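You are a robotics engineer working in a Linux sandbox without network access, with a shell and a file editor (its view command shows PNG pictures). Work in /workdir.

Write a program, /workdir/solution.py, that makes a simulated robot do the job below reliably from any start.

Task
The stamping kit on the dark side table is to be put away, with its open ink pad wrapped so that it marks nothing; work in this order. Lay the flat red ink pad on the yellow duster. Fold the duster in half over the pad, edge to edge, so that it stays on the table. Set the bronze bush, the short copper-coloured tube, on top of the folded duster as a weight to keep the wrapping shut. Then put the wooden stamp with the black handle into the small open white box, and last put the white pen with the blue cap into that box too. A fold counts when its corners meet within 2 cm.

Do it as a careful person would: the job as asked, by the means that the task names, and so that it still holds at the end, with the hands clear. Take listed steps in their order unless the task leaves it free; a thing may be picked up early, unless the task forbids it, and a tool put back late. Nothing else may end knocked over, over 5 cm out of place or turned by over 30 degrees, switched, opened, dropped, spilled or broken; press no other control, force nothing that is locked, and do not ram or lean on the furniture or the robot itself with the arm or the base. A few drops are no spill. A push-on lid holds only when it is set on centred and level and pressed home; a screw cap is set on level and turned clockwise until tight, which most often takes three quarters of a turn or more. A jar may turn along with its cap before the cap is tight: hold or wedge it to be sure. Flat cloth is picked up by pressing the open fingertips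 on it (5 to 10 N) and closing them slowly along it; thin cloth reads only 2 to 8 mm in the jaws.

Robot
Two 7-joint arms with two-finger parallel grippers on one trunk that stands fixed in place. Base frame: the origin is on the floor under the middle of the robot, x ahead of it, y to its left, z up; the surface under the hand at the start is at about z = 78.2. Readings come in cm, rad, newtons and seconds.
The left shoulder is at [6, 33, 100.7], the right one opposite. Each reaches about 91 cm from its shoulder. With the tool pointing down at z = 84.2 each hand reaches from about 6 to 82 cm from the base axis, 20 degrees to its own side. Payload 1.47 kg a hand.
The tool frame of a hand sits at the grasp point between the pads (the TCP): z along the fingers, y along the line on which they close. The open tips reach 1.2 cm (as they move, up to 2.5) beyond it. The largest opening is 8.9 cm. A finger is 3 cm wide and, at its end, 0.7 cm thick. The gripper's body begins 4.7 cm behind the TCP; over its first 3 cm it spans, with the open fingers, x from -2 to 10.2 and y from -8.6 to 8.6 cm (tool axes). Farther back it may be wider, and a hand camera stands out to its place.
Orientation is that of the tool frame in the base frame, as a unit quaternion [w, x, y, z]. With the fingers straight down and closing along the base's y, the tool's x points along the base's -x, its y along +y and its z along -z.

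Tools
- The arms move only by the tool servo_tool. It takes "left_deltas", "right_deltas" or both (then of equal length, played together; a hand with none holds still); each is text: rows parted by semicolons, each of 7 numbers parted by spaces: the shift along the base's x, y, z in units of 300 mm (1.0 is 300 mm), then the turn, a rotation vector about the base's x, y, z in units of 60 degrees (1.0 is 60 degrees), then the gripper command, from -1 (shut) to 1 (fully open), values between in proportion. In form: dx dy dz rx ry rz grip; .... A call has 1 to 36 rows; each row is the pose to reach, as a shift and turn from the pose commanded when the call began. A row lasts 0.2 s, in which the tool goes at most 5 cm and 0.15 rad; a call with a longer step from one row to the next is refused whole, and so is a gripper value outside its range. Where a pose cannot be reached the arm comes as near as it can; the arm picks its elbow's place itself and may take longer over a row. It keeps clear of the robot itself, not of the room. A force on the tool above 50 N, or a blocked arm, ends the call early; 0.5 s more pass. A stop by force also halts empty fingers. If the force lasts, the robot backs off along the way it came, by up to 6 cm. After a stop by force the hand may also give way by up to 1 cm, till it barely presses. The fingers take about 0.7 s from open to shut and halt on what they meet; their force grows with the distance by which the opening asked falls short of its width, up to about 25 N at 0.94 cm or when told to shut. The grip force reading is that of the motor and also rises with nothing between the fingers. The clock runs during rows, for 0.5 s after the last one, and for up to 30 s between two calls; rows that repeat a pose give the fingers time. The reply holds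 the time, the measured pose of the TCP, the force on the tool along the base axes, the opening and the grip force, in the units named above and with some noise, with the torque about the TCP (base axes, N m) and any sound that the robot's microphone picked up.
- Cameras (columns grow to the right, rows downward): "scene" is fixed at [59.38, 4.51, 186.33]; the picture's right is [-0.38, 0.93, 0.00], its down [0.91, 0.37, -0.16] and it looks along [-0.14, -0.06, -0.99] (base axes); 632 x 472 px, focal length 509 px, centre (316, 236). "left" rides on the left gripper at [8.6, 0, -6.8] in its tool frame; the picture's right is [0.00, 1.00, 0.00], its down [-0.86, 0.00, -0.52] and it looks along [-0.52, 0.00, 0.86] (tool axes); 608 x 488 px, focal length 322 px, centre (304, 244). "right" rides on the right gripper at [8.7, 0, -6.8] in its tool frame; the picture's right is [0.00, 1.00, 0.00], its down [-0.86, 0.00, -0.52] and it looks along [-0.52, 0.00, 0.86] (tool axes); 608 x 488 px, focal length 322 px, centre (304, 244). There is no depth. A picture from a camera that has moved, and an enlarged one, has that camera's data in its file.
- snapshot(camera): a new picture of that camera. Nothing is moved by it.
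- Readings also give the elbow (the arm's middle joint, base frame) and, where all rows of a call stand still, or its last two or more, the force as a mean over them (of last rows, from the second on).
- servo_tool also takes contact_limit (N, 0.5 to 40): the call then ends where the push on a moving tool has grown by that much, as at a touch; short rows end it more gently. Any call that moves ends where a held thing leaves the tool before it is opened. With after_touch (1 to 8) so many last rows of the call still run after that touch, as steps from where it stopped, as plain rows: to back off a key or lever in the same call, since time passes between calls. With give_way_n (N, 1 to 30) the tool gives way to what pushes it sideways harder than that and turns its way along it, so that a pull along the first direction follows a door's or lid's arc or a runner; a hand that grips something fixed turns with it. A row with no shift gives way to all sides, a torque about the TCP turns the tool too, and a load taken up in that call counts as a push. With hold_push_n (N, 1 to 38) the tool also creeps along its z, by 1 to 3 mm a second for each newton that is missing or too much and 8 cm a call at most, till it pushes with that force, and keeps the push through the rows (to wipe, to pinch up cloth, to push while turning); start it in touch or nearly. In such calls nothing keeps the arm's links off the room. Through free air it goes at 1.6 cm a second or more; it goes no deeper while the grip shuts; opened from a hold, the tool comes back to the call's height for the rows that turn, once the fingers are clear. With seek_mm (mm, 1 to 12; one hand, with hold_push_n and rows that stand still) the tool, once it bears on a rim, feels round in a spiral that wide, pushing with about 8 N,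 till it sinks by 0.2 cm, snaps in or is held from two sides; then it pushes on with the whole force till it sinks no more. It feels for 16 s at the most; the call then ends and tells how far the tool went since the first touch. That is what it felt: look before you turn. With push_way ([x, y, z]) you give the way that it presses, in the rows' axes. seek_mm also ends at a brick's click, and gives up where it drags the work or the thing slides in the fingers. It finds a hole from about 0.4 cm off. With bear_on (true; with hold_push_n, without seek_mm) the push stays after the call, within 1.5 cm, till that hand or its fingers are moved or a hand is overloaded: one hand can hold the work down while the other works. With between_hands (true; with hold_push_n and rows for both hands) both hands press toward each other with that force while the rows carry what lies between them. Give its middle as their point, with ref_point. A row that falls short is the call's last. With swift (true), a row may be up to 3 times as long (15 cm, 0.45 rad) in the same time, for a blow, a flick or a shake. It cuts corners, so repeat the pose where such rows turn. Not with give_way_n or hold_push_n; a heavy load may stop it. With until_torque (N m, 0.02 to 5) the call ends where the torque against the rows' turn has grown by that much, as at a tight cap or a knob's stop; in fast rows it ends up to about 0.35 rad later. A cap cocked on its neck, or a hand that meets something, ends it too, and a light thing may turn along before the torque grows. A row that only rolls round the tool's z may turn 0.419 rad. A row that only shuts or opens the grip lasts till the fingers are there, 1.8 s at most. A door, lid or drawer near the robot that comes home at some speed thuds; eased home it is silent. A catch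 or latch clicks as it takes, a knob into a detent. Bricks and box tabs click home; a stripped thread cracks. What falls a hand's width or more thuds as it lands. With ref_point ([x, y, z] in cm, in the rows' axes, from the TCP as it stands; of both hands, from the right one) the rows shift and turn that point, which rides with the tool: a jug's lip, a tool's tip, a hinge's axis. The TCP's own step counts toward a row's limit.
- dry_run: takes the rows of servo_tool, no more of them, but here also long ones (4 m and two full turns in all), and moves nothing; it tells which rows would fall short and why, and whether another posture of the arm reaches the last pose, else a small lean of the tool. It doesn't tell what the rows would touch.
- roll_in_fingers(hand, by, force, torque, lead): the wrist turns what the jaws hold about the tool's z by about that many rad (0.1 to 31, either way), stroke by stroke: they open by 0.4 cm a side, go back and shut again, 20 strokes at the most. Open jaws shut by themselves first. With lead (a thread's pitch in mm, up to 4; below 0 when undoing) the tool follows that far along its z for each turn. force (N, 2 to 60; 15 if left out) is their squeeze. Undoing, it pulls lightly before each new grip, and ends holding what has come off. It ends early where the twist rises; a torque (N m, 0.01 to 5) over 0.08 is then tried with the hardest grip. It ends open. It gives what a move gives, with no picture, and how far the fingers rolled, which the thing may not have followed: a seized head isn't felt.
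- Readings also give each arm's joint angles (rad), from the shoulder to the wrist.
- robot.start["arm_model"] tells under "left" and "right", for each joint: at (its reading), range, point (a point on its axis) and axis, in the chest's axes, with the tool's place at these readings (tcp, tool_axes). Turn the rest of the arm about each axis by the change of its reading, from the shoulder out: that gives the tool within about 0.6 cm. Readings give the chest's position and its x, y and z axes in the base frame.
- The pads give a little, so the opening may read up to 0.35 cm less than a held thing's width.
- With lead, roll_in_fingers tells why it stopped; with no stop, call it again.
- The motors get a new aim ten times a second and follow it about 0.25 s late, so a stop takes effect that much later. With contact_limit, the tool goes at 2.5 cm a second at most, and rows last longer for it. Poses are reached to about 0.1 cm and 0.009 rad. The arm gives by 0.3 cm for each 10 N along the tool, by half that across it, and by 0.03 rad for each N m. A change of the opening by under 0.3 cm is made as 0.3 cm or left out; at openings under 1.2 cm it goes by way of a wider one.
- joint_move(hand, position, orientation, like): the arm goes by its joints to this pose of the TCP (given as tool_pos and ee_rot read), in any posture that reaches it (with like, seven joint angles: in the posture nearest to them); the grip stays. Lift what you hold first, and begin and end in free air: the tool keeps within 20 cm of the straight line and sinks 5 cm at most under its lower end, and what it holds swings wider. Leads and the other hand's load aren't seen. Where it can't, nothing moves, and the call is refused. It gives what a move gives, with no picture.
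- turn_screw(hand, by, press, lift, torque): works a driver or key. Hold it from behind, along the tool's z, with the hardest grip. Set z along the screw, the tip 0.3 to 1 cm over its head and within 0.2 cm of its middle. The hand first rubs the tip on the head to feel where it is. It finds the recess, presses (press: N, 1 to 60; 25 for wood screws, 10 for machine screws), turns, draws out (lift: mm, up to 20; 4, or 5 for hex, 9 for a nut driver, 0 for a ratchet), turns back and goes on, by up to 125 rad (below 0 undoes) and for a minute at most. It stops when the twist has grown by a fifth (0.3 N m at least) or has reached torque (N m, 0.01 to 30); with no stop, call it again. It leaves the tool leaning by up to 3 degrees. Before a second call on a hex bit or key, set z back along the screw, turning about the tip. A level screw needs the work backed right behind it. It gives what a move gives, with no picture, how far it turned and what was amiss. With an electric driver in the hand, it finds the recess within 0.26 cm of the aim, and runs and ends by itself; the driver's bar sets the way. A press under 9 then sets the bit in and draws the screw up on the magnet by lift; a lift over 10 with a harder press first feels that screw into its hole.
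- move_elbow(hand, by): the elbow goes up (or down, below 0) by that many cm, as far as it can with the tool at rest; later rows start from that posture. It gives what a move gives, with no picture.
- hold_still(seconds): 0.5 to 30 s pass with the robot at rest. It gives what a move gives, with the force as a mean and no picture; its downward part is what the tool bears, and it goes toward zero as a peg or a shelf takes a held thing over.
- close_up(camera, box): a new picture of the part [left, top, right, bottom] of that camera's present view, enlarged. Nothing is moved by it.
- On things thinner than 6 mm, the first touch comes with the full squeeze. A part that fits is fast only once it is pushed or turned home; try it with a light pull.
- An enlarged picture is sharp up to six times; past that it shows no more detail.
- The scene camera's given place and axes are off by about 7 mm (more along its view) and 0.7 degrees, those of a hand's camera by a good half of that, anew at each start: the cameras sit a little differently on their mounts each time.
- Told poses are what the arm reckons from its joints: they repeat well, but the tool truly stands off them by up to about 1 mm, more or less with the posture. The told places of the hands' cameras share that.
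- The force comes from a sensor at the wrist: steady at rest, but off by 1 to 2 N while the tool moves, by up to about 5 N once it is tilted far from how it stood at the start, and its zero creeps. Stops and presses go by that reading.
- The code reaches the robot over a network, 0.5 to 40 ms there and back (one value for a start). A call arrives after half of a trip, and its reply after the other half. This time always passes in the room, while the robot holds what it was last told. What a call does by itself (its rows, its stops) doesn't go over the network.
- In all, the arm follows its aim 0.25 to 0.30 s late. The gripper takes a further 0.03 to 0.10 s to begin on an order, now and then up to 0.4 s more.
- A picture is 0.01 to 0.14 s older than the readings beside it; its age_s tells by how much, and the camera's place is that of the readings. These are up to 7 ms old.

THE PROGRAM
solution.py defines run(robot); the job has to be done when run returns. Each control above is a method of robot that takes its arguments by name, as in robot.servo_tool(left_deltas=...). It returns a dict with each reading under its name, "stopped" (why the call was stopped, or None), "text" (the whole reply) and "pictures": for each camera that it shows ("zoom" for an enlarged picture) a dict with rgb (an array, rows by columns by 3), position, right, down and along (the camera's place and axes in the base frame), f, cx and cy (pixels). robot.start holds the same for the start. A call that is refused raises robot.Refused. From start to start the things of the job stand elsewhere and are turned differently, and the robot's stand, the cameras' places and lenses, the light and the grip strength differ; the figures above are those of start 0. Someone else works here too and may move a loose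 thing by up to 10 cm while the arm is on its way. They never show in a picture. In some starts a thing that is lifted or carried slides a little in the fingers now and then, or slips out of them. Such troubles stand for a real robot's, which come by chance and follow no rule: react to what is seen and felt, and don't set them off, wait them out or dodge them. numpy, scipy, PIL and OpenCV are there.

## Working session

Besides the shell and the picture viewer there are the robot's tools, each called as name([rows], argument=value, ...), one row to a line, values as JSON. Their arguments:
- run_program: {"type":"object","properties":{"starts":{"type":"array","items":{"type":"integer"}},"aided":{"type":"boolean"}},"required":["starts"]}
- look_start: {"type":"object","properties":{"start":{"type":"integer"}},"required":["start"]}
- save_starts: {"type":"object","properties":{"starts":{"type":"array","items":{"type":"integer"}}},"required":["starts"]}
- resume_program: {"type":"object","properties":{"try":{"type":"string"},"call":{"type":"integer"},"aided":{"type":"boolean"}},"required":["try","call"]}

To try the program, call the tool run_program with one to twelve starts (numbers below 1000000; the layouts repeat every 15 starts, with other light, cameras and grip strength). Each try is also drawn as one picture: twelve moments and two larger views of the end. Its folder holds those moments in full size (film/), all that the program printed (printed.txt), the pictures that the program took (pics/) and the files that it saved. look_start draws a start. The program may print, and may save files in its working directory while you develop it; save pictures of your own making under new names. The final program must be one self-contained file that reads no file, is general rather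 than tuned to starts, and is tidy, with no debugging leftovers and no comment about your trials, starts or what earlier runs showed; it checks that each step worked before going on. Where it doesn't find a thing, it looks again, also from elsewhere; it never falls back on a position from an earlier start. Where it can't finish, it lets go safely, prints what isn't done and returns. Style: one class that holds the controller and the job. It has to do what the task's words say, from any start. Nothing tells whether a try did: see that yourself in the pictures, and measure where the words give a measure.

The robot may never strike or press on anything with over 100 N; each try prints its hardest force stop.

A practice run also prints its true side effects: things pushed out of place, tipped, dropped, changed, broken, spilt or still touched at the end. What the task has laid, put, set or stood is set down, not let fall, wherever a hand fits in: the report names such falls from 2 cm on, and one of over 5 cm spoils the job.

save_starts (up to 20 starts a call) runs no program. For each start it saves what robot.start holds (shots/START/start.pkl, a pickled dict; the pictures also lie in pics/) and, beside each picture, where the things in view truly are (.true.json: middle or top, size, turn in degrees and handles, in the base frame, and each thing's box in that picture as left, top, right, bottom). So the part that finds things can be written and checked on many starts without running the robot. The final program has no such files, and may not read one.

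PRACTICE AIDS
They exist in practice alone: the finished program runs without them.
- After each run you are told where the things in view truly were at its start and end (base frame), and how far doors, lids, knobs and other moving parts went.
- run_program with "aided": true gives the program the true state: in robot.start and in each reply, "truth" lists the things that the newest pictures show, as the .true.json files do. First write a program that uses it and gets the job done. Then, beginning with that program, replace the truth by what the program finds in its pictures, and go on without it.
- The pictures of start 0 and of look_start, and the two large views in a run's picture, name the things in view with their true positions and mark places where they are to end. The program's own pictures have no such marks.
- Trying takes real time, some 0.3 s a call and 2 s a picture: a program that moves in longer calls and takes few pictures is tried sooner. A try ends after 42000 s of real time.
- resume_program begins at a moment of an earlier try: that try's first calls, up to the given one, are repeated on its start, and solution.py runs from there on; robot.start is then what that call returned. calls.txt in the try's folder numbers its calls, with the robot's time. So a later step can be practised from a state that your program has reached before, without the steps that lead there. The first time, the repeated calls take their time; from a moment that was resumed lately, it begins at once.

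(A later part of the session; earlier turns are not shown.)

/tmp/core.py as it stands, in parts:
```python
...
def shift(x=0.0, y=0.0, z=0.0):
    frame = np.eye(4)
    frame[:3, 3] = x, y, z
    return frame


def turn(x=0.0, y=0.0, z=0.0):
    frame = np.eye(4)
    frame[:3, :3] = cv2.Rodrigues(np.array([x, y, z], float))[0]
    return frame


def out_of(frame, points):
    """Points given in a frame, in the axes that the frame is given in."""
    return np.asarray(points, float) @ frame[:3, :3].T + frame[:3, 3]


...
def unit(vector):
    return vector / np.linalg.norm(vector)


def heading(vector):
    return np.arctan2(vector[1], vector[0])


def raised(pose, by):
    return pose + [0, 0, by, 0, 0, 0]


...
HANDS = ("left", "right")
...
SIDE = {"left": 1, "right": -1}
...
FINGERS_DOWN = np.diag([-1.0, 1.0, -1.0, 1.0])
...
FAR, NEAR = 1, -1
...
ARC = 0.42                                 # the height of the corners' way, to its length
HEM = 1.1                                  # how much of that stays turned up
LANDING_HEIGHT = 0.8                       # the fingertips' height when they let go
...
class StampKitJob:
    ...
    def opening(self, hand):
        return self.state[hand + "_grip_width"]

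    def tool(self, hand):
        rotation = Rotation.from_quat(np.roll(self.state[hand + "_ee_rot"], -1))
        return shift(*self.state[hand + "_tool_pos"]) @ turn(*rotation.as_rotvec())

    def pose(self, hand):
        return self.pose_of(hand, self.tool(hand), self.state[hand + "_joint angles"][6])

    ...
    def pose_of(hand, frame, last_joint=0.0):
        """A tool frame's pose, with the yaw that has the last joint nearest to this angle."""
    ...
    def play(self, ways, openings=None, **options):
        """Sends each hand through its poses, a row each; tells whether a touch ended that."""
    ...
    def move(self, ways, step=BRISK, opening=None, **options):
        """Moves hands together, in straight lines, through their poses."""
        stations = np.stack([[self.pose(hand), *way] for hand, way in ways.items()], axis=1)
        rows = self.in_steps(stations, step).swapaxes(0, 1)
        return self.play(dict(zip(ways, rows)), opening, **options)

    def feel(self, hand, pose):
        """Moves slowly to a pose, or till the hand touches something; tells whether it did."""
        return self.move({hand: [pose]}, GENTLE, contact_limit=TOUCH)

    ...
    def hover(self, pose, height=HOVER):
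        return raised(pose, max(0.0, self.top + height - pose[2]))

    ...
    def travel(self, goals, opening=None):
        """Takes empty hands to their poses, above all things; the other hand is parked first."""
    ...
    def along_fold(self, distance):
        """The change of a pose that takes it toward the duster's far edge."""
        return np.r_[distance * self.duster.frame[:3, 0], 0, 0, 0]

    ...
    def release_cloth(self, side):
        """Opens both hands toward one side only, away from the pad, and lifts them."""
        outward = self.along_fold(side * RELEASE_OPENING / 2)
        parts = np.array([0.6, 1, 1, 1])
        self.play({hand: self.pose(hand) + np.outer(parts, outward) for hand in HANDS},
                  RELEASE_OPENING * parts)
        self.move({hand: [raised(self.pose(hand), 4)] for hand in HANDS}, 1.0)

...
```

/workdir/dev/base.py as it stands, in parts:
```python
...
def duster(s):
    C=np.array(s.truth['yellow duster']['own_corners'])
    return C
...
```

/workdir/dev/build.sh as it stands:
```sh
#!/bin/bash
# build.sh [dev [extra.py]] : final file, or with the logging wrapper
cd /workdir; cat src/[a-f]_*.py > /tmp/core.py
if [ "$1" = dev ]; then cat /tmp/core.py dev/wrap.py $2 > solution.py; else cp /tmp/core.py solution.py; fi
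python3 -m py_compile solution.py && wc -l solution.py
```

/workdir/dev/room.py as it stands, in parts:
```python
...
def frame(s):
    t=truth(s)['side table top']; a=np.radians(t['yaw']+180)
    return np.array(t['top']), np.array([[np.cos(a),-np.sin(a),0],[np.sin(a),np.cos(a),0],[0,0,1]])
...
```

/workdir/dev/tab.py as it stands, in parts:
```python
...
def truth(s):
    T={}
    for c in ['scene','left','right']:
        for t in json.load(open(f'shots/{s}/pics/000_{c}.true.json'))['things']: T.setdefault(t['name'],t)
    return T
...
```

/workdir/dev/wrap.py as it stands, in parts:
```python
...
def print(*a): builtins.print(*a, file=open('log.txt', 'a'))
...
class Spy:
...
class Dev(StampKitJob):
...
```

run_program(starts=[0,5,527092,133,1], aided=true)

```text
start 0: the program ran to its end; ended at 39 s after 23 calls; force stops 0; side effects: desk duster is still touched; picture: runs/027_start0/film.png
truly, at the start (base frame, cm): red ink pad middle [41.1, 20.6, 78.8], turned -96.0 degrees; yellow duster middle [50.9, -5.2, 78.2], its own corners [[62.2, 6.0, 78.3], [40.4, 6.3, 78.3], [40.1, -15.7, 78.3], [61.9, -16.0, 78.3]], 100% lying open; side table top top [48.1, -5.0, 78.2], turned -179.0 degrees; bronze bush middle [29.1, -38.4, 79.7], turned -84.0 degrees; paid stamp middle [38.9, -37.4, 82.1], turned 82.0 degrees; small white box middle [53.4, -29.1, 81.7], turned 66.0 degrees; ballpoint pen middle [36.9, -8.8, 78.6], turned -99.0 degrees; picking list middle [58.8, 20.1, 78.2], its own corners [[47.5, 26.3, 78.2], [49.3, 11.6, 78.2], [70.1, 14.0, 78.2], [68.4, 28.7, 78.2]], 100% lying open; mini oven flex middle [71.0, -44.5, 109.4]
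truly, at the end (base frame, cm): red ink pad middle [41.1, 20.6, 78.8], turned -96.0 degrees; yellow duster middle [51.0, -5.5, 78.9], its own corners [[61.3, 5.7, 78.3], [43.3, 6.0, 81.0], [42.8, -15.9, 81.0], [60.7, -16.1, 78.3]], 87% lying open; side table top top [48.1, -5.0, 78.2], turned -179.0 degrees; bronze bush middle [29.1, -38.4, 79.7], turned -84.0 degrees; paid stamp middle [38.9, -37.4, 82.1], turned 82.0 degrees; small white box middle [53.4, -29.1, 81.7], turned 66.0 degrees; ballpoint pen middle [36.9, -8.8, 78.6], turned -99.0 degrees; picking list middle [58.8, 20.1, 78.2], its own corners [[47.5, 26.3, 78.2], [49.3, 11.6, 78.2], [70.1, 14.0, 78.2], [68.4, 28.7, 78.2]], 100% lying open; microwave flex middle [70.9, -42.2, 95.2]

start 5: the program ran to its end; ended at 38 s after 23 calls; force stops 0; side effects: desk duster is still touched; picture: runs/027_start5/film.png
truly, at the start (base frame, cm): red ink pad middle [46.1, 16.7, 79.1], turned 7.0 degrees; yellow duster middle [57.1, -7.3, 78.5], its own corners [[68.4, 4.0, 78.5], [46.6, 4.1, 78.5], [46.3, -17.9, 78.5], [68.1, -18.1, 78.6]], 100% lying open; side table top top [54.3, -7.1, 78.4], turned -179.0 degrees; bronze bush middle [42.4, -40.3, 79.9], turned -120.0 degrees; paid stamp middle [39.2, -28.6, 82.3], turned -136.0 degrees; small white box middle [62.4, -38.8, 81.9], turned -49.0 degrees; ballpoint pen middle [34.7, -10.2, 78.9], turned 64.0 degrees; picking list middle [64.9, 18.0, 78.5], its own corners [[53.6, 24.1, 78.5], [55.4, 9.4, 78.5], [76.2, 12.0, 78.5], [74.4, 26.7, 78.5]], 100% lying open
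truly, at the end (base frame, cm): red ink pad middle [46.1, 16.7, 79.1], turned 7.0 degrees; yellow duster middle [57.4, -7.2, 79.1], its own corners [[67.6, 3.8, 78.5], [49.5, 4.2, 81.3], [49.0, -17.6, 81.2], [67.9, -17.8, 78.6]], 90% lying open; side table top top [54.3, -7.1, 78.4], turned -179.0 degrees; bronze bush middle [42.4, -40.3, 79.9], turned -120.0 degrees; paid stamp middle [39.2, -28.6, 82.3], turned -136.0 degrees; small white box middle [62.4, -38.8, 81.9], turned -49.0 degrees; ballpoint pen middle [34.7, -10.2, 78.9], turned 64.0 degrees; picking list middle [64.9, 18.0, 78.5], its own corners [[53.6, 24.1, 78.5], [55.4, 9.4, 78.5], [76.2, 12.0, 78.5], [74.4, 26.7, 78.5]], 100% lying open; microwave flex middle [77.3, -44.3, 95.5]

start 527092: the program ran to its end; ended at 38 s after 23 calls; force stops 0; side effects: desk duster is still touched; picture: runs/027_start527092/film.png
truly, at the start (base frame, cm): red ink pad middle [33.6, 13.5, 78.2], turned -34.0 degrees; yellow duster middle [56.2, -3.4, 77.6], its own corners [[66.8, 8.5, 77.6], [45.0, 7.5, 77.6], [45.9, -14.5, 77.6], [67.7, -13.5, 77.7]], 100% lying open; side table top top [53.3, -3.3, 77.5], turned -176.0 degrees; bronze bush middle [37.6, -23.0, 79.0], turned 47.0 degrees; paid stamp middle [44.7, -37.4, 81.4], turned -170.0 degrees; small white box middle [67.4, -28.1, 81.0], turned 35.0 degrees; ballpoint pen middle [34.0, -13.6, 78.0], turned 27.0 degrees; picking list middle [62.6, 22.4, 77.6], its own corners [[51.0, 27.8, 77.6], [53.5, 13.3, 77.6], [74.2, 16.9, 77.6], [71.6, 31.5, 77.6]], 100% lying open
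truly, at the end (base frame, cm): red ink pad middle [33.6, 13.5, 78.2], turned -34.0 degrees; yellow duster middle [56.2, -3.7, 78.2], its own corners [[65.8, 8.5, 77.6], [47.0, 6.7, 80.3], [49.3, -15.1, 80.4], [67.9, -12.9, 78.0]], 90% lying open; side table top top [53.3, -3.3, 77.5], turned -176.0 degrees; bronze bush middle [37.6, -23.0, 79.0], turned 47.0 degrees; paid stamp middle [44.7, -37.4, 81.4], turned -170.0 degrees; small white box middle [67.4, -28.1, 81.0], turned 35.0 degrees; ballpoint pen middle [34.0, -13.6, 78.0], turned 27.0 degrees; picking list middle [62.6, 22.4, 77.6], its own corners [[51.0, 27.8, 77.6], [53.5, 13.3, 77.6], [74.2, 16.9, 77.6], [71.6, 31.5, 77.6]], 100% lying open; microwave flex middle [78.2, -39.2, 94.6]

start 133: the program ran to its end; ended at 39 s after 23 calls; force stops 0; side effects: desk duster is still touched; picture: runs/027_start133/film.png
truly, at the start (base frame, cm): red ink pad middle [36.0, 23.8, 78.1], turned -164.0 degrees; yellow duster middle [56.0, -3.6, 77.5], its own corners [[66.3, 8.6, 77.5], [44.5, 6.9, 77.6], [46.2, -15.1, 77.5], [67.9, -13.4, 77.6]], 100% lying open; side table top top [53.2, -3.7, 77.5], turned -174.0 degrees; bronze bush middle [54.8, -32.8, 79.0], turned 44.0 degrees; paid stamp middle [37.4, -15.8, 81.4], turned -81.0 degrees; small white box middle [69.5, -28.1, 81.0], turned 131.0 degrees; ballpoint pen middle [32.5, -0.2, 77.9], turned -91.0 degrees; picking list middle [61.6, 22.3, 77.5], its own corners [[49.8, 27.4, 77.5], [52.9, 12.9, 77.5], [73.4, 17.2, 77.5], [70.4, 31.7, 77.5]], 100% lying open; office light switch middle [68.7, 51.2, 115.0], turned to 50.0 degrees (shut 0.0, open 50.0)
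truly, at the end (base frame, cm): red ink pad middle [36.0, 23.8, 78.1], turned -164.0 degrees; yellow duster middle [55.5, -3.8, 78.1], its own corners [[65.7, 8.1, 77.5], [46.7, 7.0, 80.2], [47.9, -14.9, 80.3], [66.0, -13.5, 77.6]], 91% lying open; side table top top [53.2, -3.7, 77.5], turned -174.0 degrees; bronze bush middle [54.8, -32.8, 79.0], turned 44.0 degrees; paid stamp middle [37.4, -15.8, 81.4], turned -81.0 degrees; small white box middle [69.5, -28.1, 81.0], turned 131.0 degrees; ballpoint pen middle [32.5, -0.2, 77.9], turned -91.0 degrees; picking list middle [61.6, 22.3, 77.5], its own corners [[49.8, 27.4, 77.5], [52.9, 12.9, 77.5], [73.4, 17.2, 77.5], [70.4, 31.7, 77.5]], 100% lying open; microwave flex middle [79.3, -38.7, 94.5]
truly, parts that move: office light switch turns from 0 (shut) to 50 (open) degrees: 50 at the start, 50 to 50 on the way, 50 at the end

start 1: the program ran to its end; ended at 39 s after 23 calls; force stops 0; side effects: desk duster is still touched; picture: runs/027_start1/film.png
truly, at the start (base frame, cm): red ink pad middle [37.6, 21.0, 79.1], turned 6.0 degrees; yellow duster middle [59.8, -2.7, 78.6], its own corners [[70.7, 8.8, 78.6], [48.9, 8.4, 78.6], [49.3, -13.6, 78.6], [71.0, -13.2, 78.6]], 100% lying open; side table top top [57.0, -2.6, 78.5], turned -178.0 degrees; bronze bush middle [41.9, -29.4, 80.0], turned -113.0 degrees; paid stamp middle [37.6, -36.2, 82.4], turned -16.0 degrees; small white box middle [62.4, -26.8, 82.0], turned -29.0 degrees; ballpoint pen middle [36.7, -7.2, 78.9], turned 56.0 degrees
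truly, at the end (base frame, cm): red ink pad middle [37.6, 21.0, 79.1], turned 6.0 degrees; yellow duster middle [59.4, -2.7, 79.1], its own corners [[69.3, 8.6, 78.7], [51.3, 8.5, 81.3], [51.3, -13.3, 81.3], [70.2, -13.1, 78.6]], 90% lying open; side table top top [57.0, -2.6, 78.5], turned -178.0 degrees; bronze bush middle [41.9, -29.4, 80.0], turned -113.0 degrees; paid stamp middle [37.6, -36.2, 82.4], turned -16.0 degrees; small white box middle [62.4, -26.8, 82.0], turned -29.0 degrees; ballpoint pen middle [36.7, -7.2, 78.9], turned 56.0 degrees; picking list middle [66.9, 22.8, 78.5], its own corners [[55.4, 28.6, 78.5], [57.6, 13.9, 78.5], [78.4, 17.0, 78.5], [76.2, 31.7, 78.5]], 100% lying open
```

```bash
cd /workdir; grep -h RES runs/027_*/log.txt | tr -s ' ' | sort
```

```text
RES (-0.03, 0, 2.3) 6 l 1 w 0.0 0.0 lean [-0.035, 0.005] [ 2.1 1.6 -0. ] [ 3.3 0.9 -2.5]
RES (-0.03, 0, 2.3) 6 l 1 w 0.0 0.0 lean [-0.038, 0.006] [ 2.1 1.4 -0.1] [ 3.4 0.8 -2.6]
RES (-0.03, 0, 2.3) 6 r -1 w 0.72 0.72 lean [-0.027, 0.001] [0.2 1.6 0.1] [0.1 1.6 0.1]
RES (-0.03, 0, 2.3) 6 r 1 w 0.0 0.0 lean [-0.042, -0.0] [ 2.3 1.4 -0. ] [ 3.6 0.9 -2.5]
RES (-0.03, 0, 2.3) 6 r 1 w 0.0 0.0 lean [-0.042, 0.0] [2.2 1.3 0. ] [ 3.7 0.7 -2.4]
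RES (0, -0.03, 2.3) 6 l -1 w 0.25 0.25 lean [0.001, -0.023] [ 0.2 1.6 -0.2] [ 0.1 1.7 -0.1]
RES (0, -0.03, 2.3) 6 l 1 w 0.24 0.24 lean [-0.008, -0.023] [ 0.1 1.7 -0.1] [ 0.1 1.7 -0.1]
RES (0, -0.03, 2.3) 6 l 1 w 0.25 0.25 lean [-0.003, -0.028] [ 0.1 1.6 -0.1] [ 0. 1.5 -0.1]
RES (0, -0.03, 2.3) 6 r -1 w 0.23 0.23 lean [0.004, -0.031] [ 0. 1.5 -0. ] [ 0. 1.6 -0. ]
RES (0, -0.03, 2.3) 6 r -1 w 0.36 0.29 lean [0.001, -0.024] [ 0.2 1.5 -0.1] [ 0.1 1.4 -0.1]
RES (0, 0.03, 2.3) 6 l -1 w 0.2 0.2 lean [0.013, 0.032] [ 0.1 1.6 -0. ] [ 0.1 1.5 -0.1]
RES (0, 0.03, 2.3) 6 l -1 w 0.23 0.23 lean [0.001, 0.026] [-0. 1.6 0. ] [0. 1.5 0. ]
RES (0, 0.03, 2.3) 6 l 1 w 0.36 0.25 lean [-0.007, 0.03] [ 0.2 1.6 -0.1] [ 0.1 1.6 -0.1]
RES (0, 0.03, 2.3) 6 r -1 w 0.32 0.22 lean [-0.0, 0.03] [ 0.1 1.4 -0.1] [ 0.1 1.5 -0.1]
RES (0, 0.03, 2.3) 6 r 1 w 0.24 0.24 lean [-0.013, 0.027] [0.1 1.6 0.1] [0.2 1.6 0.1]
RES (0.03, 0, 2.3) 6 l -1 w 0.24 0.24 lean [0.041, 0.007] [0. 1.5 0. ] [-0. 1.6 -0. ]
RES (0.03, 0, 2.3) 6 l -1 w 0.32 0.29 lean [0.037, 0.0] [ 0.1 1.5 -0. ] [-0. 1.5 0. ]
RES (0.03, 0, 2.3) 6 r -1 w 0.45 0.25 lean [0.031, 0.006] [0.2 1.4 0. ] [ 0. 1.4 -0. ]
RES (0.03, 0, 2.3) 6 r 1 w 0.23 0.23 lean [0.013, 0.002] [ 0.2 1.4 -0.1] [ 0.6 1. -0.4]
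RES (0.03, 0, 2.3) 6 r 1 w 0.32 0.29 lean [0.028, -0.002] [ 0.2 1.5 -0.1] [ 0.2 1.5 -0.1]
```

```bash
cd /workdir; (cat dev/x_pinch.py; echo "SEED, INSET, ROWS, FORCES = 1, 1.1, 7, [6]; CONDS = [(.025, 0, 2.3), (.045, 0, 2.3), (.065, 0, 2.3), (.09, 0, 2.3)]") > /tmp/x.py; dev/build.sh dev /tmp/x.py
```

```text
1446 solution.py
```

run_program(starts=[71510,527092,1,127], aided=true)

```text
start 71510: the program ran to its end; ended at 40 s after 24 calls; force stops 0; side effects: desk duster is still touched; picture: runs/028_start71510/film.png
truly, at the start (base frame, cm): red ink pad middle [46.1, 16.7, 77.9], turned 7.0 degrees; yellow duster middle [57.1, -7.3, 77.4], its own corners [[68.4, 4.0, 77.4], [46.6, 4.1, 77.4], [46.3, -17.9, 77.4], [68.1, -18.1, 77.4]], 100% lying open; side table top top [54.3, -7.1, 77.3], turned -179.0 degrees; bronze bush middle [42.4, -40.3, 78.8], turned -120.0 degrees; paid stamp middle [39.2, -28.6, 81.2], turned -136.0 degrees; small white box middle [62.4, -38.8, 80.8], turned -49.0 degrees; ballpoint pen middle [34.7, -10.2, 77.7], turned 64.0 degrees; mini oven flex middle [77.3, -46.6, 108.5]; microwave flex middle [77.3, -44.3, 94.4]; picking list middle [64.9, 18.0, 77.3], its own corners [[53.6, 24.1, 77.3], [55.4, 9.4, 77.3], [76.2, 12.0, 77.3], [74.4, 26.7, 77.3]], 100% lying open
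truly, at the end (base frame, cm): red ink pad middle [46.1, 16.7, 77.9], turned 7.0 degrees; yellow duster middle [56.9, -7.6, 77.9], its own corners [[66.6, 4.1, 77.5], [48.5, 3.4, 80.1], [49.0, -18.5, 80.1], [67.9, -17.6, 77.6]], 91% lying open; side table top top [54.3, -7.1, 77.3], turned -179.0 degrees; bronze bush middle [42.4, -40.3, 78.8], turned -120.0 degrees; paid stamp middle [39.2, -28.6, 81.2], turned -136.0 degrees; small white box middle [62.4, -38.8, 80.8], turned -49.0 degrees; ballpoint pen middle [34.7, -10.2, 77.7], turned 64.0 degrees; picking list middle [64.9, 18.0, 77.3], its own corners [[53.6, 24.1, 77.3], [55.4, 9.4, 77.3], [76.2, 12.0, 77.3], [74.4, 26.7, 77.3]], 100% lying open; microwave flex middle [77.3, -44.3, 94.4]

start 527092: the program ran to its end; ended at 38 s after 23 calls; force stops 0; side effects: desk duster is still touched; picture: runs/028_start527092/film.png
truly, at the start (base frame, cm): red ink pad middle [33.6, 13.5, 78.2], turned -34.0 degrees; yellow duster middle [56.2, -3.4, 77.6], its own corners [[66.8, 8.5, 77.6], [45.0, 7.5, 77.6], [45.9, -14.5, 77.6], [67.7, -13.5, 77.7]], 100% lying open; side table top top [53.3, -3.3, 77.5], turned -176.0 degrees; bronze bush middle [37.6, -23.0, 79.0], turned 47.0 degrees; paid stamp middle [44.7, -37.4, 81.4], turned -170.0 degrees; small white box middle [67.4, -28.1, 81.0], turned 35.0 degrees; ballpoint pen middle [34.0, -13.6, 78.0], turned 27.0 degrees; picking list middle [62.6, 22.4, 77.6], its own corners [[51.0, 27.8, 77.6], [53.5, 13.3, 77.6], [74.2, 16.9, 77.6], [71.6, 31.5, 77.6]], 100% lying open
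truly, at the end (base frame, cm): red ink pad middle [33.6, 13.5, 78.2], turned -34.0 degrees; yellow duster middle [57.2, -4.4, 78.2], its own corners [[65.4, 8.2, 77.6], [47.4, 5.6, 80.3], [50.7, -16.1, 80.4], [67.8, -12.5, 78.9]], 90% lying open; side table top top [53.3, -3.3, 77.5], turned -176.0 degrees; bronze bush middle [37.6, -23.0, 79.0], turned 47.0 degrees; paid stamp middle [44.7, -37.4, 81.4], turned -170.0 degrees; small white box middle [67.4, -28.1, 81.0], turned 35.0 degrees; ballpoint pen middle [34.0, -13.6, 78.0], turned 27.0 degrees; picking list middle [62.6, 22.4, 77.6], its own corners [[51.0, 27.8, 77.6], [53.5, 13.3, 77.6], [74.2, 16.9, 77.6], [71.6, 31.5, 77.6]], 100% lying open; microwave flex middle [78.2, -39.2, 94.6]

start 1: the program ran to its end; ended at 40 s after 23 calls; force stops 0; side effects: desk duster is still touched; picture: runs/028_start1/film.png
truly, at the start (base frame, cm): red ink pad middle [37.6, 21.0, 79.1], turned 6.0 degrees; yellow duster middle [59.8, -2.7, 78.6], its own corners [[70.7, 8.8, 78.6], [48.9, 8.4, 78.6], [49.3, -13.6, 78.6], [71.0, -13.2, 78.6]], 100% lying open; side table top top [57.0, -2.6, 78.5], turned -178.0 degrees; bronze bush middle [41.9, -29.4, 80.0], turned -113.0 degrees; paid stamp middle [37.6, -36.2, 82.4], turned -16.0 degrees; small white box middle [62.4, -26.8, 82.0], turned -29.0 degrees; ballpoint pen middle [36.7, -7.2, 78.9], turned 56.0 degrees
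truly, at the end (base frame, cm): red ink pad middle [37.6, 21.0, 79.1], turned 6.0 degrees; yellow duster middle [59.1, -2.9, 79.1], its own corners [[68.8, 8.8, 78.6], [50.8, 8.1, 81.3], [51.2, -13.8, 81.4], [69.2, -12.8, 78.7]], 91% lying open; side table top top [57.0, -2.6, 78.5], turned -178.0 degrees; bronze bush middle [41.9, -29.4, 80.0], turned -113.0 degrees; paid stamp middle [37.6, -36.2, 82.4], turned -16.0 degrees; small white box middle [62.4, -26.8, 82.0], turned -29.0 degrees; ballpoint pen middle [36.7, -7.2, 78.9], turned 56.0 degrees; picking list middle [66.9, 22.8, 78.5], its own corners [[55.4, 28.6, 78.5], [57.6, 13.9, 78.5], [78.4, 17.0, 78.5], [76.2, 31.7, 78.5]], 100% lying open

start 127: the program ran to its end; ended at 38 s after 23 calls; force stops 0; side effects: desk duster is still touched; picture: runs/028_start127/film.png
truly, at the start (base frame, cm): red ink pad middle [33.6, 13.5, 78.2], turned -34.0 degrees; yellow duster middle [56.2, -3.4, 77.6], its own corners [[66.8, 8.5, 77.6], [45.0, 7.5, 77.6], [45.9, -14.5, 77.6], [67.7, -13.5, 77.6]], 100% lying open; side table top top [53.3, -3.3, 77.5], turned -176.0 degrees; bronze bush middle [37.6, -23.0, 79.0], turned 47.0 degrees; paid stamp middle [44.7, -37.4, 81.4], turned -170.0 degrees; small white box middle [67.4, -28.1, 81.0], turned 35.0 degrees; ballpoint pen middle [34.0, -13.6, 78.0], turned 27.0 degrees
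truly, at the end (base frame, cm): red ink pad middle [33.6, 13.5, 78.2], turned -34.0 degrees; yellow duster middle [55.9, -3.5, 78.2], its own corners [[65.4, 8.1, 77.7], [47.4, 7.4, 80.4], [48.4, -14.4, 80.4], [66.2, -13.3, 78.4]], 90% lying open; side table top top [53.3, -3.3, 77.5], turned -176.0 degrees; bronze bush middle [37.6, -23.0, 79.0], turned 47.0 degrees; paid stamp middle [44.7, -37.4, 81.4], turned -170.0 degrees; small white box middle [67.4, -28.1, 81.0], turned 35.0 degrees; ballpoint pen middle [34.0, -13.6, 78.0], turned 27.0 degrees; picking list middle [62.6, 22.4, 77.5], its own corners [[51.0, 27.8, 77.6], [53.5, 13.3, 77.5], [74.2, 16.9, 77.5], [71.6, 31.5, 77.5]], 100% lying open; microwave flex middle [78.2, -39.2, 94.6]
```

```bash
cd /workdir; grep -h RES runs/028_*/log.txt | tr -s ' ' | sort
```

```text
RES (0.025, 0, 2.3) 6 l -1 w 0.23 0.23 lean [0.026, 0.007] [0. 1. 0.1] [ 0. 1. -0.]
RES (0.025, 0, 2.3) 6 l -1 w 0.36 0.22 lean [0.027, 0.002] [ 0.1 1. -0. ] [0.1 1. 0. ]
RES (0.025, 0, 2.3) 6 l 1 w 0.29 0.29 lean [0.011, 0.006] [ 0.2 1.1 -0.1] [ 0.1 1.1 -0. ]
RES (0.025, 0, 2.3) 6 r 1 w 0.2 0.2 lean [0.018, -0.004] [0.2 0.9 0. ] [ 0.3 0.6 -0.4]
RES (0.045, 0, 2.3) 6 l -1 w 0.36 0.29 lean [0.05, -0.003] [ 0.1 1. -0. ] [-0.1 1. 0. ]
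RES (0.045, 0, 2.3) 6 l 1 w 0.36 0.25 lean [0.035, 0.004] [ 0.1 1. -0.1] [ 0. 1. -0.]
RES (0.045, 0, 2.3) 6 r -1 w 0.23 0.2 lean [0.047, 0.003] [0.1 1. 0. ] [-0. 1. 0.]
RES (0.045, 0, 2.3) 6 r 1 w 0.23 0.19 lean [0.042, 0.001] [0.1 0.9 0.1] [0.1 1. 0.2]
RES (0.065, 0, 2.3) 6 l -1 w 0.2 0.2 lean [0.069, 0.003] [0.1 1. 0. ] [0.1 1.1 0. ]
RES (0.065, 0, 2.3) 6 r -1 w 0.42 0.23 lean [0.068, -0.0] [0.2 1. 0.1] [0. 1.1 0. ]
RES (0.065, 0, 2.3) 6 r 1 w 0.29 0.29 lean [0.058, -0.004] [ 0.1 1. -0. ] [ 0.2 0.9 -0.2]
RES (0.065, 0, 2.3) 6 r 1 w 0.29 0.29 lean [0.058, 0.001] [ 0.2 0.8 -0.2] [ 0.3 0.8 -0.3]
RES (0.09, 0, 2.3) 6 l 1 w 0.23 0.23 lean [0.078, 0.008] [-0. 1.2 0. ] [ 0. 1.1 -0. ]
RES (0.09, 0, 2.3) 6 l 1 w 0.23 0.23 lean [0.086, 0.005] [0.1 1.1 0. ] [ 0. 1.1 -0.1]
RES (0.09, 0, 2.3) 6 r -1 w 0.25 0.25 lean [0.09, 0.004] [ 0.1 1.1 -0.1] [ 0.1 1.1 -0.1]
RES (0.09, 0, 2.3) 6 r -1 w 0.25 0.25 lean [0.091, 0.004] [ 0.1 1. -0. ] [ 0.1 1.1 -0. ]
```

```bash
cd /workdir; cat > dev/x_land.py <<'EOF'

def run(robot):
    spy = Spy(robot); J = spy.job = Dev(spy); spy.snapshot(camera='right')
    t = spy.truth['side table top']; J.top = t['top'][2] + .08; J.asked_opening = dict.fromkeys(HANDS, 0)
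    J.table = shift(*t['top']) @ turn(z=np.radians(t['yaw'] + 180)) @ shift(-3, -1); J.table_half = np.array([26.7, 40.3])
    C = np.array(spy.truth['yellow duster']['own_corners']); left = unit((C[1] - C[2]) * [1, 1, 0]); away = np.cross(left, [0, 0, 1])
    J.duster = SimpleNamespace(frame=turn(z=heading(away)))
    def note(tag):
        spy.snapshot(camera='left'); C = np.array(spy.truth['yellow duster']['own_corners']); builtins.print(tag, np.round(C[0] - C[1], 1), np.round(C[3] - C[2], 1), [J.state[h + '_contact_force'] for h in HANDS])
    def land(hem, height, lean=0):
        W = {}
        for h, c in zip(HANDS, C[[1, 2]]):
            p = J.pose(h); e = c + (2.3 - hem) * away - SIDE[h] * 1.6 * left; e[2] = J.top + height
            W[h] = []
            for a in np.linspace(0, np.pi / 2, 13)[1:]:
                l = lean * np.sin(a); tip = np.r_[p[:2] + (e - p[:3])[:2] * np.sin(a), e[2] + (p[2] - 2.45 - e[2]) * np.cos(a)]
                W[h].append(np.r_[tip + 2.45 * (np.cos(l) * np.array([0, 0, 1]) - np.sin(l) * away), p[3], l * away[:2]])
        J.play(W)
    def rows(*R, **kw):
        J.play({h: [raised(J.pose(h) + J.along_fold(x), z) for x, z, w in R] for h in HANDS}, np.array(R)[:, 2], **kw)
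    script(J, land, rows, note)
EOF
(cat dev/x_land.py; cat <<'EOF'
def script(J, land, rows, note):
    land(0.3, 0.7); note('landed')
    rows((-.3, 0, .9), (-.5, 0, 1.4), (-.5, 0, 1.4), (-.5, -.25, 1.4)); note('open')
    rows(*[(x, 0, 1.4) for x in np.linspace(0, -2.0, 6)]); note('stroked')
    rows(*[(0, 0, 1.4)] * 5, hold_push_n=5); note('pressed')
    rows((0, 1, 1.4), (0, 2, 1.4), (0, 3, 1.4), (0, 4, 1.4), *[(0, 4, 1.4)] * 8); note('up')
EOF
) > /tmp/x.py; dev/build.sh dev /tmp/x.py
```

```text
1441 solution.py
```

resume_program(try="021_start527092", call=44, aided=true)

```text
start 527092: the program ran to its end; ended at 124 s after 11 calls; force stops 0; side effects: none; picture: runs/029_start527092/film.png
truly, at the start (base frame, cm): red ink pad middle [33.6, 13.5, 78.2], turned -34.0 degrees; yellow duster middle [56.2, -3.4, 77.6], its own corners [[66.8, 8.5, 77.6], [45.0, 7.5, 77.6], [45.9, -14.5, 77.6], [67.7, -13.5, 77.7]], 100% lying open; side table top top [53.3, -3.3, 77.5], turned -176.0 degrees; bronze bush middle [37.6, -23.0, 79.0], turned 47.0 degrees; paid stamp middle [44.7, -37.4, 81.4], turned -170.0 degrees; small white box middle [67.4, -28.1, 81.0], turned 35.0 degrees; ballpoint pen middle [34.0, -13.6, 78.0], turned 27.0 degrees; picking list middle [62.6, 22.4, 77.6], its own corners [[51.0, 27.8, 77.6], [53.5, 13.3, 77.6], [74.2, 16.9, 77.6], [71.6, 31.5, 77.6]], 100% lying open
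truly, at the end (base frame, cm): yellow duster middle [50.4, -3.6, 78.1], its own corners [[45.4, 7.3, 78.6], [45.3, 7.5, 77.6], [46.1, -14.4, 77.6], [47.0, -13.5, 78.4]], 50% lying open; side table top top [53.3, -3.3, 77.5], turned -176.0 degrees; bronze bush middle [37.6, -23.0, 79.0], turned 47.0 degrees; paid stamp middle [44.7, -37.4, 81.4], turned -170.0 degrees; small white box middle [67.4, -28.1, 81.0], turned 35.0 degrees; ballpoint pen middle [34.0, -13.6, 78.0], turned 27.0 degrees; picking list middle [62.6, 22.4, 77.6], its own corners [[51.0, 27.8, 77.6], [53.5, 13.3, 77.6], [74.2, 16.9, 77.6], [71.6, 31.5, 77.6]], 100% lying open; microwave flex middle [78.2, -39.2, 94.6]
landed [ 2.2 -0.1  0.8] [2.5 0.5 0.6] [[0.3, -1.6, 0.7], [-0.3, 2.5, 1.0]]
open [ 2.3 -0.3  1.6] [2.5 1.  0.3] [[0.3, 0.1, 0.5], [0.0, 0.3, 0.5]]
stroked [ 0.  -0.3  1. ] [0.8 1.  0.3] [[0.2, -0.1, 0.0], [0.2, 0.5, 0.5]]
pressed [ 0.2 -0.3  0.8] [0.9 1.  0.1] [[-0.1, 0.8, 5.4], [-0.5, -0.6, 4.9]]
up [ 0.1 -0.2  1. ] [0.9 0.9 0.8] [[-0.2, 0.2, 0.1], [-0.2, 0.3, 0.1]]
```

```bash
cd /workdir; (cat dev/x_land.py; cat <<'EOF'
def script(J, land, rows, note):
    land(1.1, 0.8, 0.4); note('landed')
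    rows((-.6, 0.2, 1.2), (-1, 0.3, 2), (-1, 0.3, 2), (-1, 0.3, 2)); note('open')
    rows((0, 1, 2), (0, 2, 2), (0, 3, 2), *[(0, 4, 2)] * 8); note('up')
EOF
) > /tmp/x.py; dev/build.sh dev /tmp/x.py
```

```text
1439 solution.py
```

resume_program(try="021_start527092", call=44, aided=true)

```text
start 527092: the program ran to its end; ended at 120 s after 7 calls; force stops 0; side effects: none; picture: runs/030_start527092/film.png
truly, at the start (base frame, cm): red ink pad middle [33.6, 13.5, 78.2], turned -34.0 degrees; yellow duster middle [56.2, -3.4, 77.6], its own corners [[66.8, 8.5, 77.6], [45.0, 7.5, 77.6], [45.9, -14.5, 77.6], [67.7, -13.5, 77.7]], 100% lying open; side table top top [53.3, -3.3, 77.5], turned -176.0 degrees; bronze bush middle [37.6, -23.0, 79.0], turned 47.0 degrees; paid stamp middle [44.7, -37.4, 81.4], turned -170.0 degrees; small white box middle [67.4, -28.1, 81.0], turned 35.0 degrees; ballpoint pen middle [34.0, -13.6, 78.0], turned 27.0 degrees; picking list middle [62.6, 22.4, 77.6], its own corners [[51.0, 27.8, 77.6], [53.5, 13.3, 77.6], [74.2, 16.9, 77.6], [71.6, 31.5, 77.6]], 100% lying open
truly, at the end (base frame, cm): yellow duster middle [50.5, -3.6, 78.1], its own corners [[46.0, 7.3, 78.6], [45.4, 7.5, 77.6], [46.2, -14.4, 77.6], [46.6, -13.8, 79.3]], 50% lying open; side table top top [53.3, -3.3, 77.5], turned -176.0 degrees; bronze bush middle [37.6, -23.0, 79.0], turned 47.0 degrees; paid stamp middle [44.7, -37.4, 81.4], turned -170.0 degrees; small white box middle [67.4, -28.1, 81.0], turned 35.0 degrees; ballpoint pen middle [34.0, -13.6, 78.0], turned 27.0 degrees; picking list middle [62.6, 22.4, 77.6], its own corners [[51.0, 27.8, 77.6], [53.5, 13.3, 77.6], [74.2, 16.9, 77.6], [71.6, 31.5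, 77.6]], 100% lying open; microwave flex middle [78.2, -39.2, 94.6]
landed [1.4 0.  1. ] [2.  0.5 0.5] [[0.1, -1.6, 0.1], [-0.1, 2.0, 0.1]]
open [ 0.6 -0.2  1. ] [1.4 0.9 1.4] [[0.4, -0.1, 0.0], [0.1, 0.0, 0.1]]
up [ 0.6 -0.2  1. ] [0.4 0.6 1.7] [[0.2, -0.4, 0.0], [0.2, -0.1, -0.1]]
```

```bash
cd /workdir; cat > dev/x_fold.py <<'EOF'

def run(robot):
    spy = Spy(robot); J = spy.job = Dev(spy); t = spy.truth['side table top']; J.top = t['top'][2] + .08
    J.table = shift(*t['top']) @ turn(z=np.radians(t['yaw'] + 180)) @ shift(-3, -1); J.table_half = np.array([26.7, 40.3])
    k = [-96, 6, -99, -169, 24, 7, -16, -34, 176, -86, -101, 27, 999, -164].index(round(spy.truth['red ink pad']['yaw']))
    inset, bite, a, b, force = par = choose(k, np.random.default_rng(int(1e3 * abs(sum(robot.start['pictures']['scene']['position'])))))
    J.move({h: [np.array([40, 15 * s, J.top + 20, 2 * s, 0, 0])] for h, s in SIDE.items()})
    C = np.array(spy.truth['yellow duster']['own_corners']); left = unit((C[0] + C[1] - C[3] - C[2]) * [1, 1, 0]); away = np.cross(left, [0, 0, 1]); P = {}
    J.duster = SimpleNamespace(frame=turn(z=heading(away))); opening = bite + .8; out = J.along_fold(opening / 2); log = []
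    for h, c in zip(HANDS, C[[0, 3]]):
        spot = c - bite * away - SIDE[h] * inset * left; spot[2] = J.top + 2.6
        P[h] = J.pose_of(h, shift(*spot) @ turn(z=heading(away) - np.pi / 2) @ FINGERS_DOWN)
        P[h][4:] = (-a * away - SIDE[h] * b * left)[:2]; P[h][:2] -= 2.45 * P[h][4:]
    def now(): spy.snapshot(camera='right'); return np.array(spy.truth['yellow duster']['own_corners'])
    def held(): C = now(); log.append(np.round((C[3] - out_of(J.tool('right'), [0, 0, 2.45])) @ J.duster.frame[:3, :3], 1)); return C
    def gaps(): C = now(); log.extend(['|', np.round(C[0] - C[1], 1), np.round(C[3] - C[2], 1)])
    def rows(*R, **kw): J.play({h: [raised(J.pose(h) + J.along_fold(x), z) for x, z, w in R] for h in HANDS}, np.array(R)[:, 2], **kw)
    J.travel({h: J.hover(p + out) for h, p in P.items()}, opening); J.move({h: [raised(p + out, 2)] for h, p in P.items()})
    for h, p in P.items(): J.feel(h, raised(p + out, -0.6))
    shut = np.r_[0, 0, np.linspace(0, 1, 7), 1, 1]
    J.play({h: J.pose(h) - np.outer(shut, out) for h in P}, opening * (1 - shut), hold_push_n=force); held()
    def ways(C):
        W = {}
        for h, c in zip(HANDS, C[[1, 2]]):
            s = P[h]; e = s.copy(); e[:3] = c + (bite - HEM) * away - SIDE[h] * inset * left; e[2] = J.top + 2.45 + LANDING_HEIGHT; e[:2] -= 2.45 * e[4:]
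            W[h] = [raised(s + (e - s) * (1 - np.cos(u)) / 2, ARC * np.linalg.norm(e - s) * np.sin(u)) for u in np.linspace(0, np.pi, 25)]
        return W
    J.play({h: w[1:13] for h, w in ways(C).items()}); C = held(); log.append([J.opening(h) for h in HANDS])
    J.play({h: w[13:] for h, w in ways(C).items()}); finish(J, rows, gaps)
    print('RES', par, k, *log)
def finish(J, rows, gaps):
    J.release_cloth(NEAR); gaps()
    rows((2, 0, .3), (3, 0, .3), (3, -1.5, .3), (3, -3, .3), (3, -4, .3), (3, -4.3, .3), (3, -4.3, .3), *[(x, -4.3, .3) for x in np.linspace(3, -.4, 8)], (-.4, -4.3, .3))
    rows(*[(0, 0, .3)] * 4, hold_push_n=5); rows((0, 1, .3), (0, 2, .3), *[(0, 3, .3)] * 5); gaps()
EOF
(cat dev/x_fold.py; echo "def choose(k, rng): return dict(zip((0, 5, 7, 11, 13, 1), [(1.1, 2.0), (2.3, 2.0), (2.3, 2.3), (1.1, 2.3), (1.1, 2.6), (2.3, 2.6)]))[k] + (.04, 0, 6)") > /tmp/x.py; dev/build.sh dev /tmp/x.py
```

```text
1449 solution.py
```

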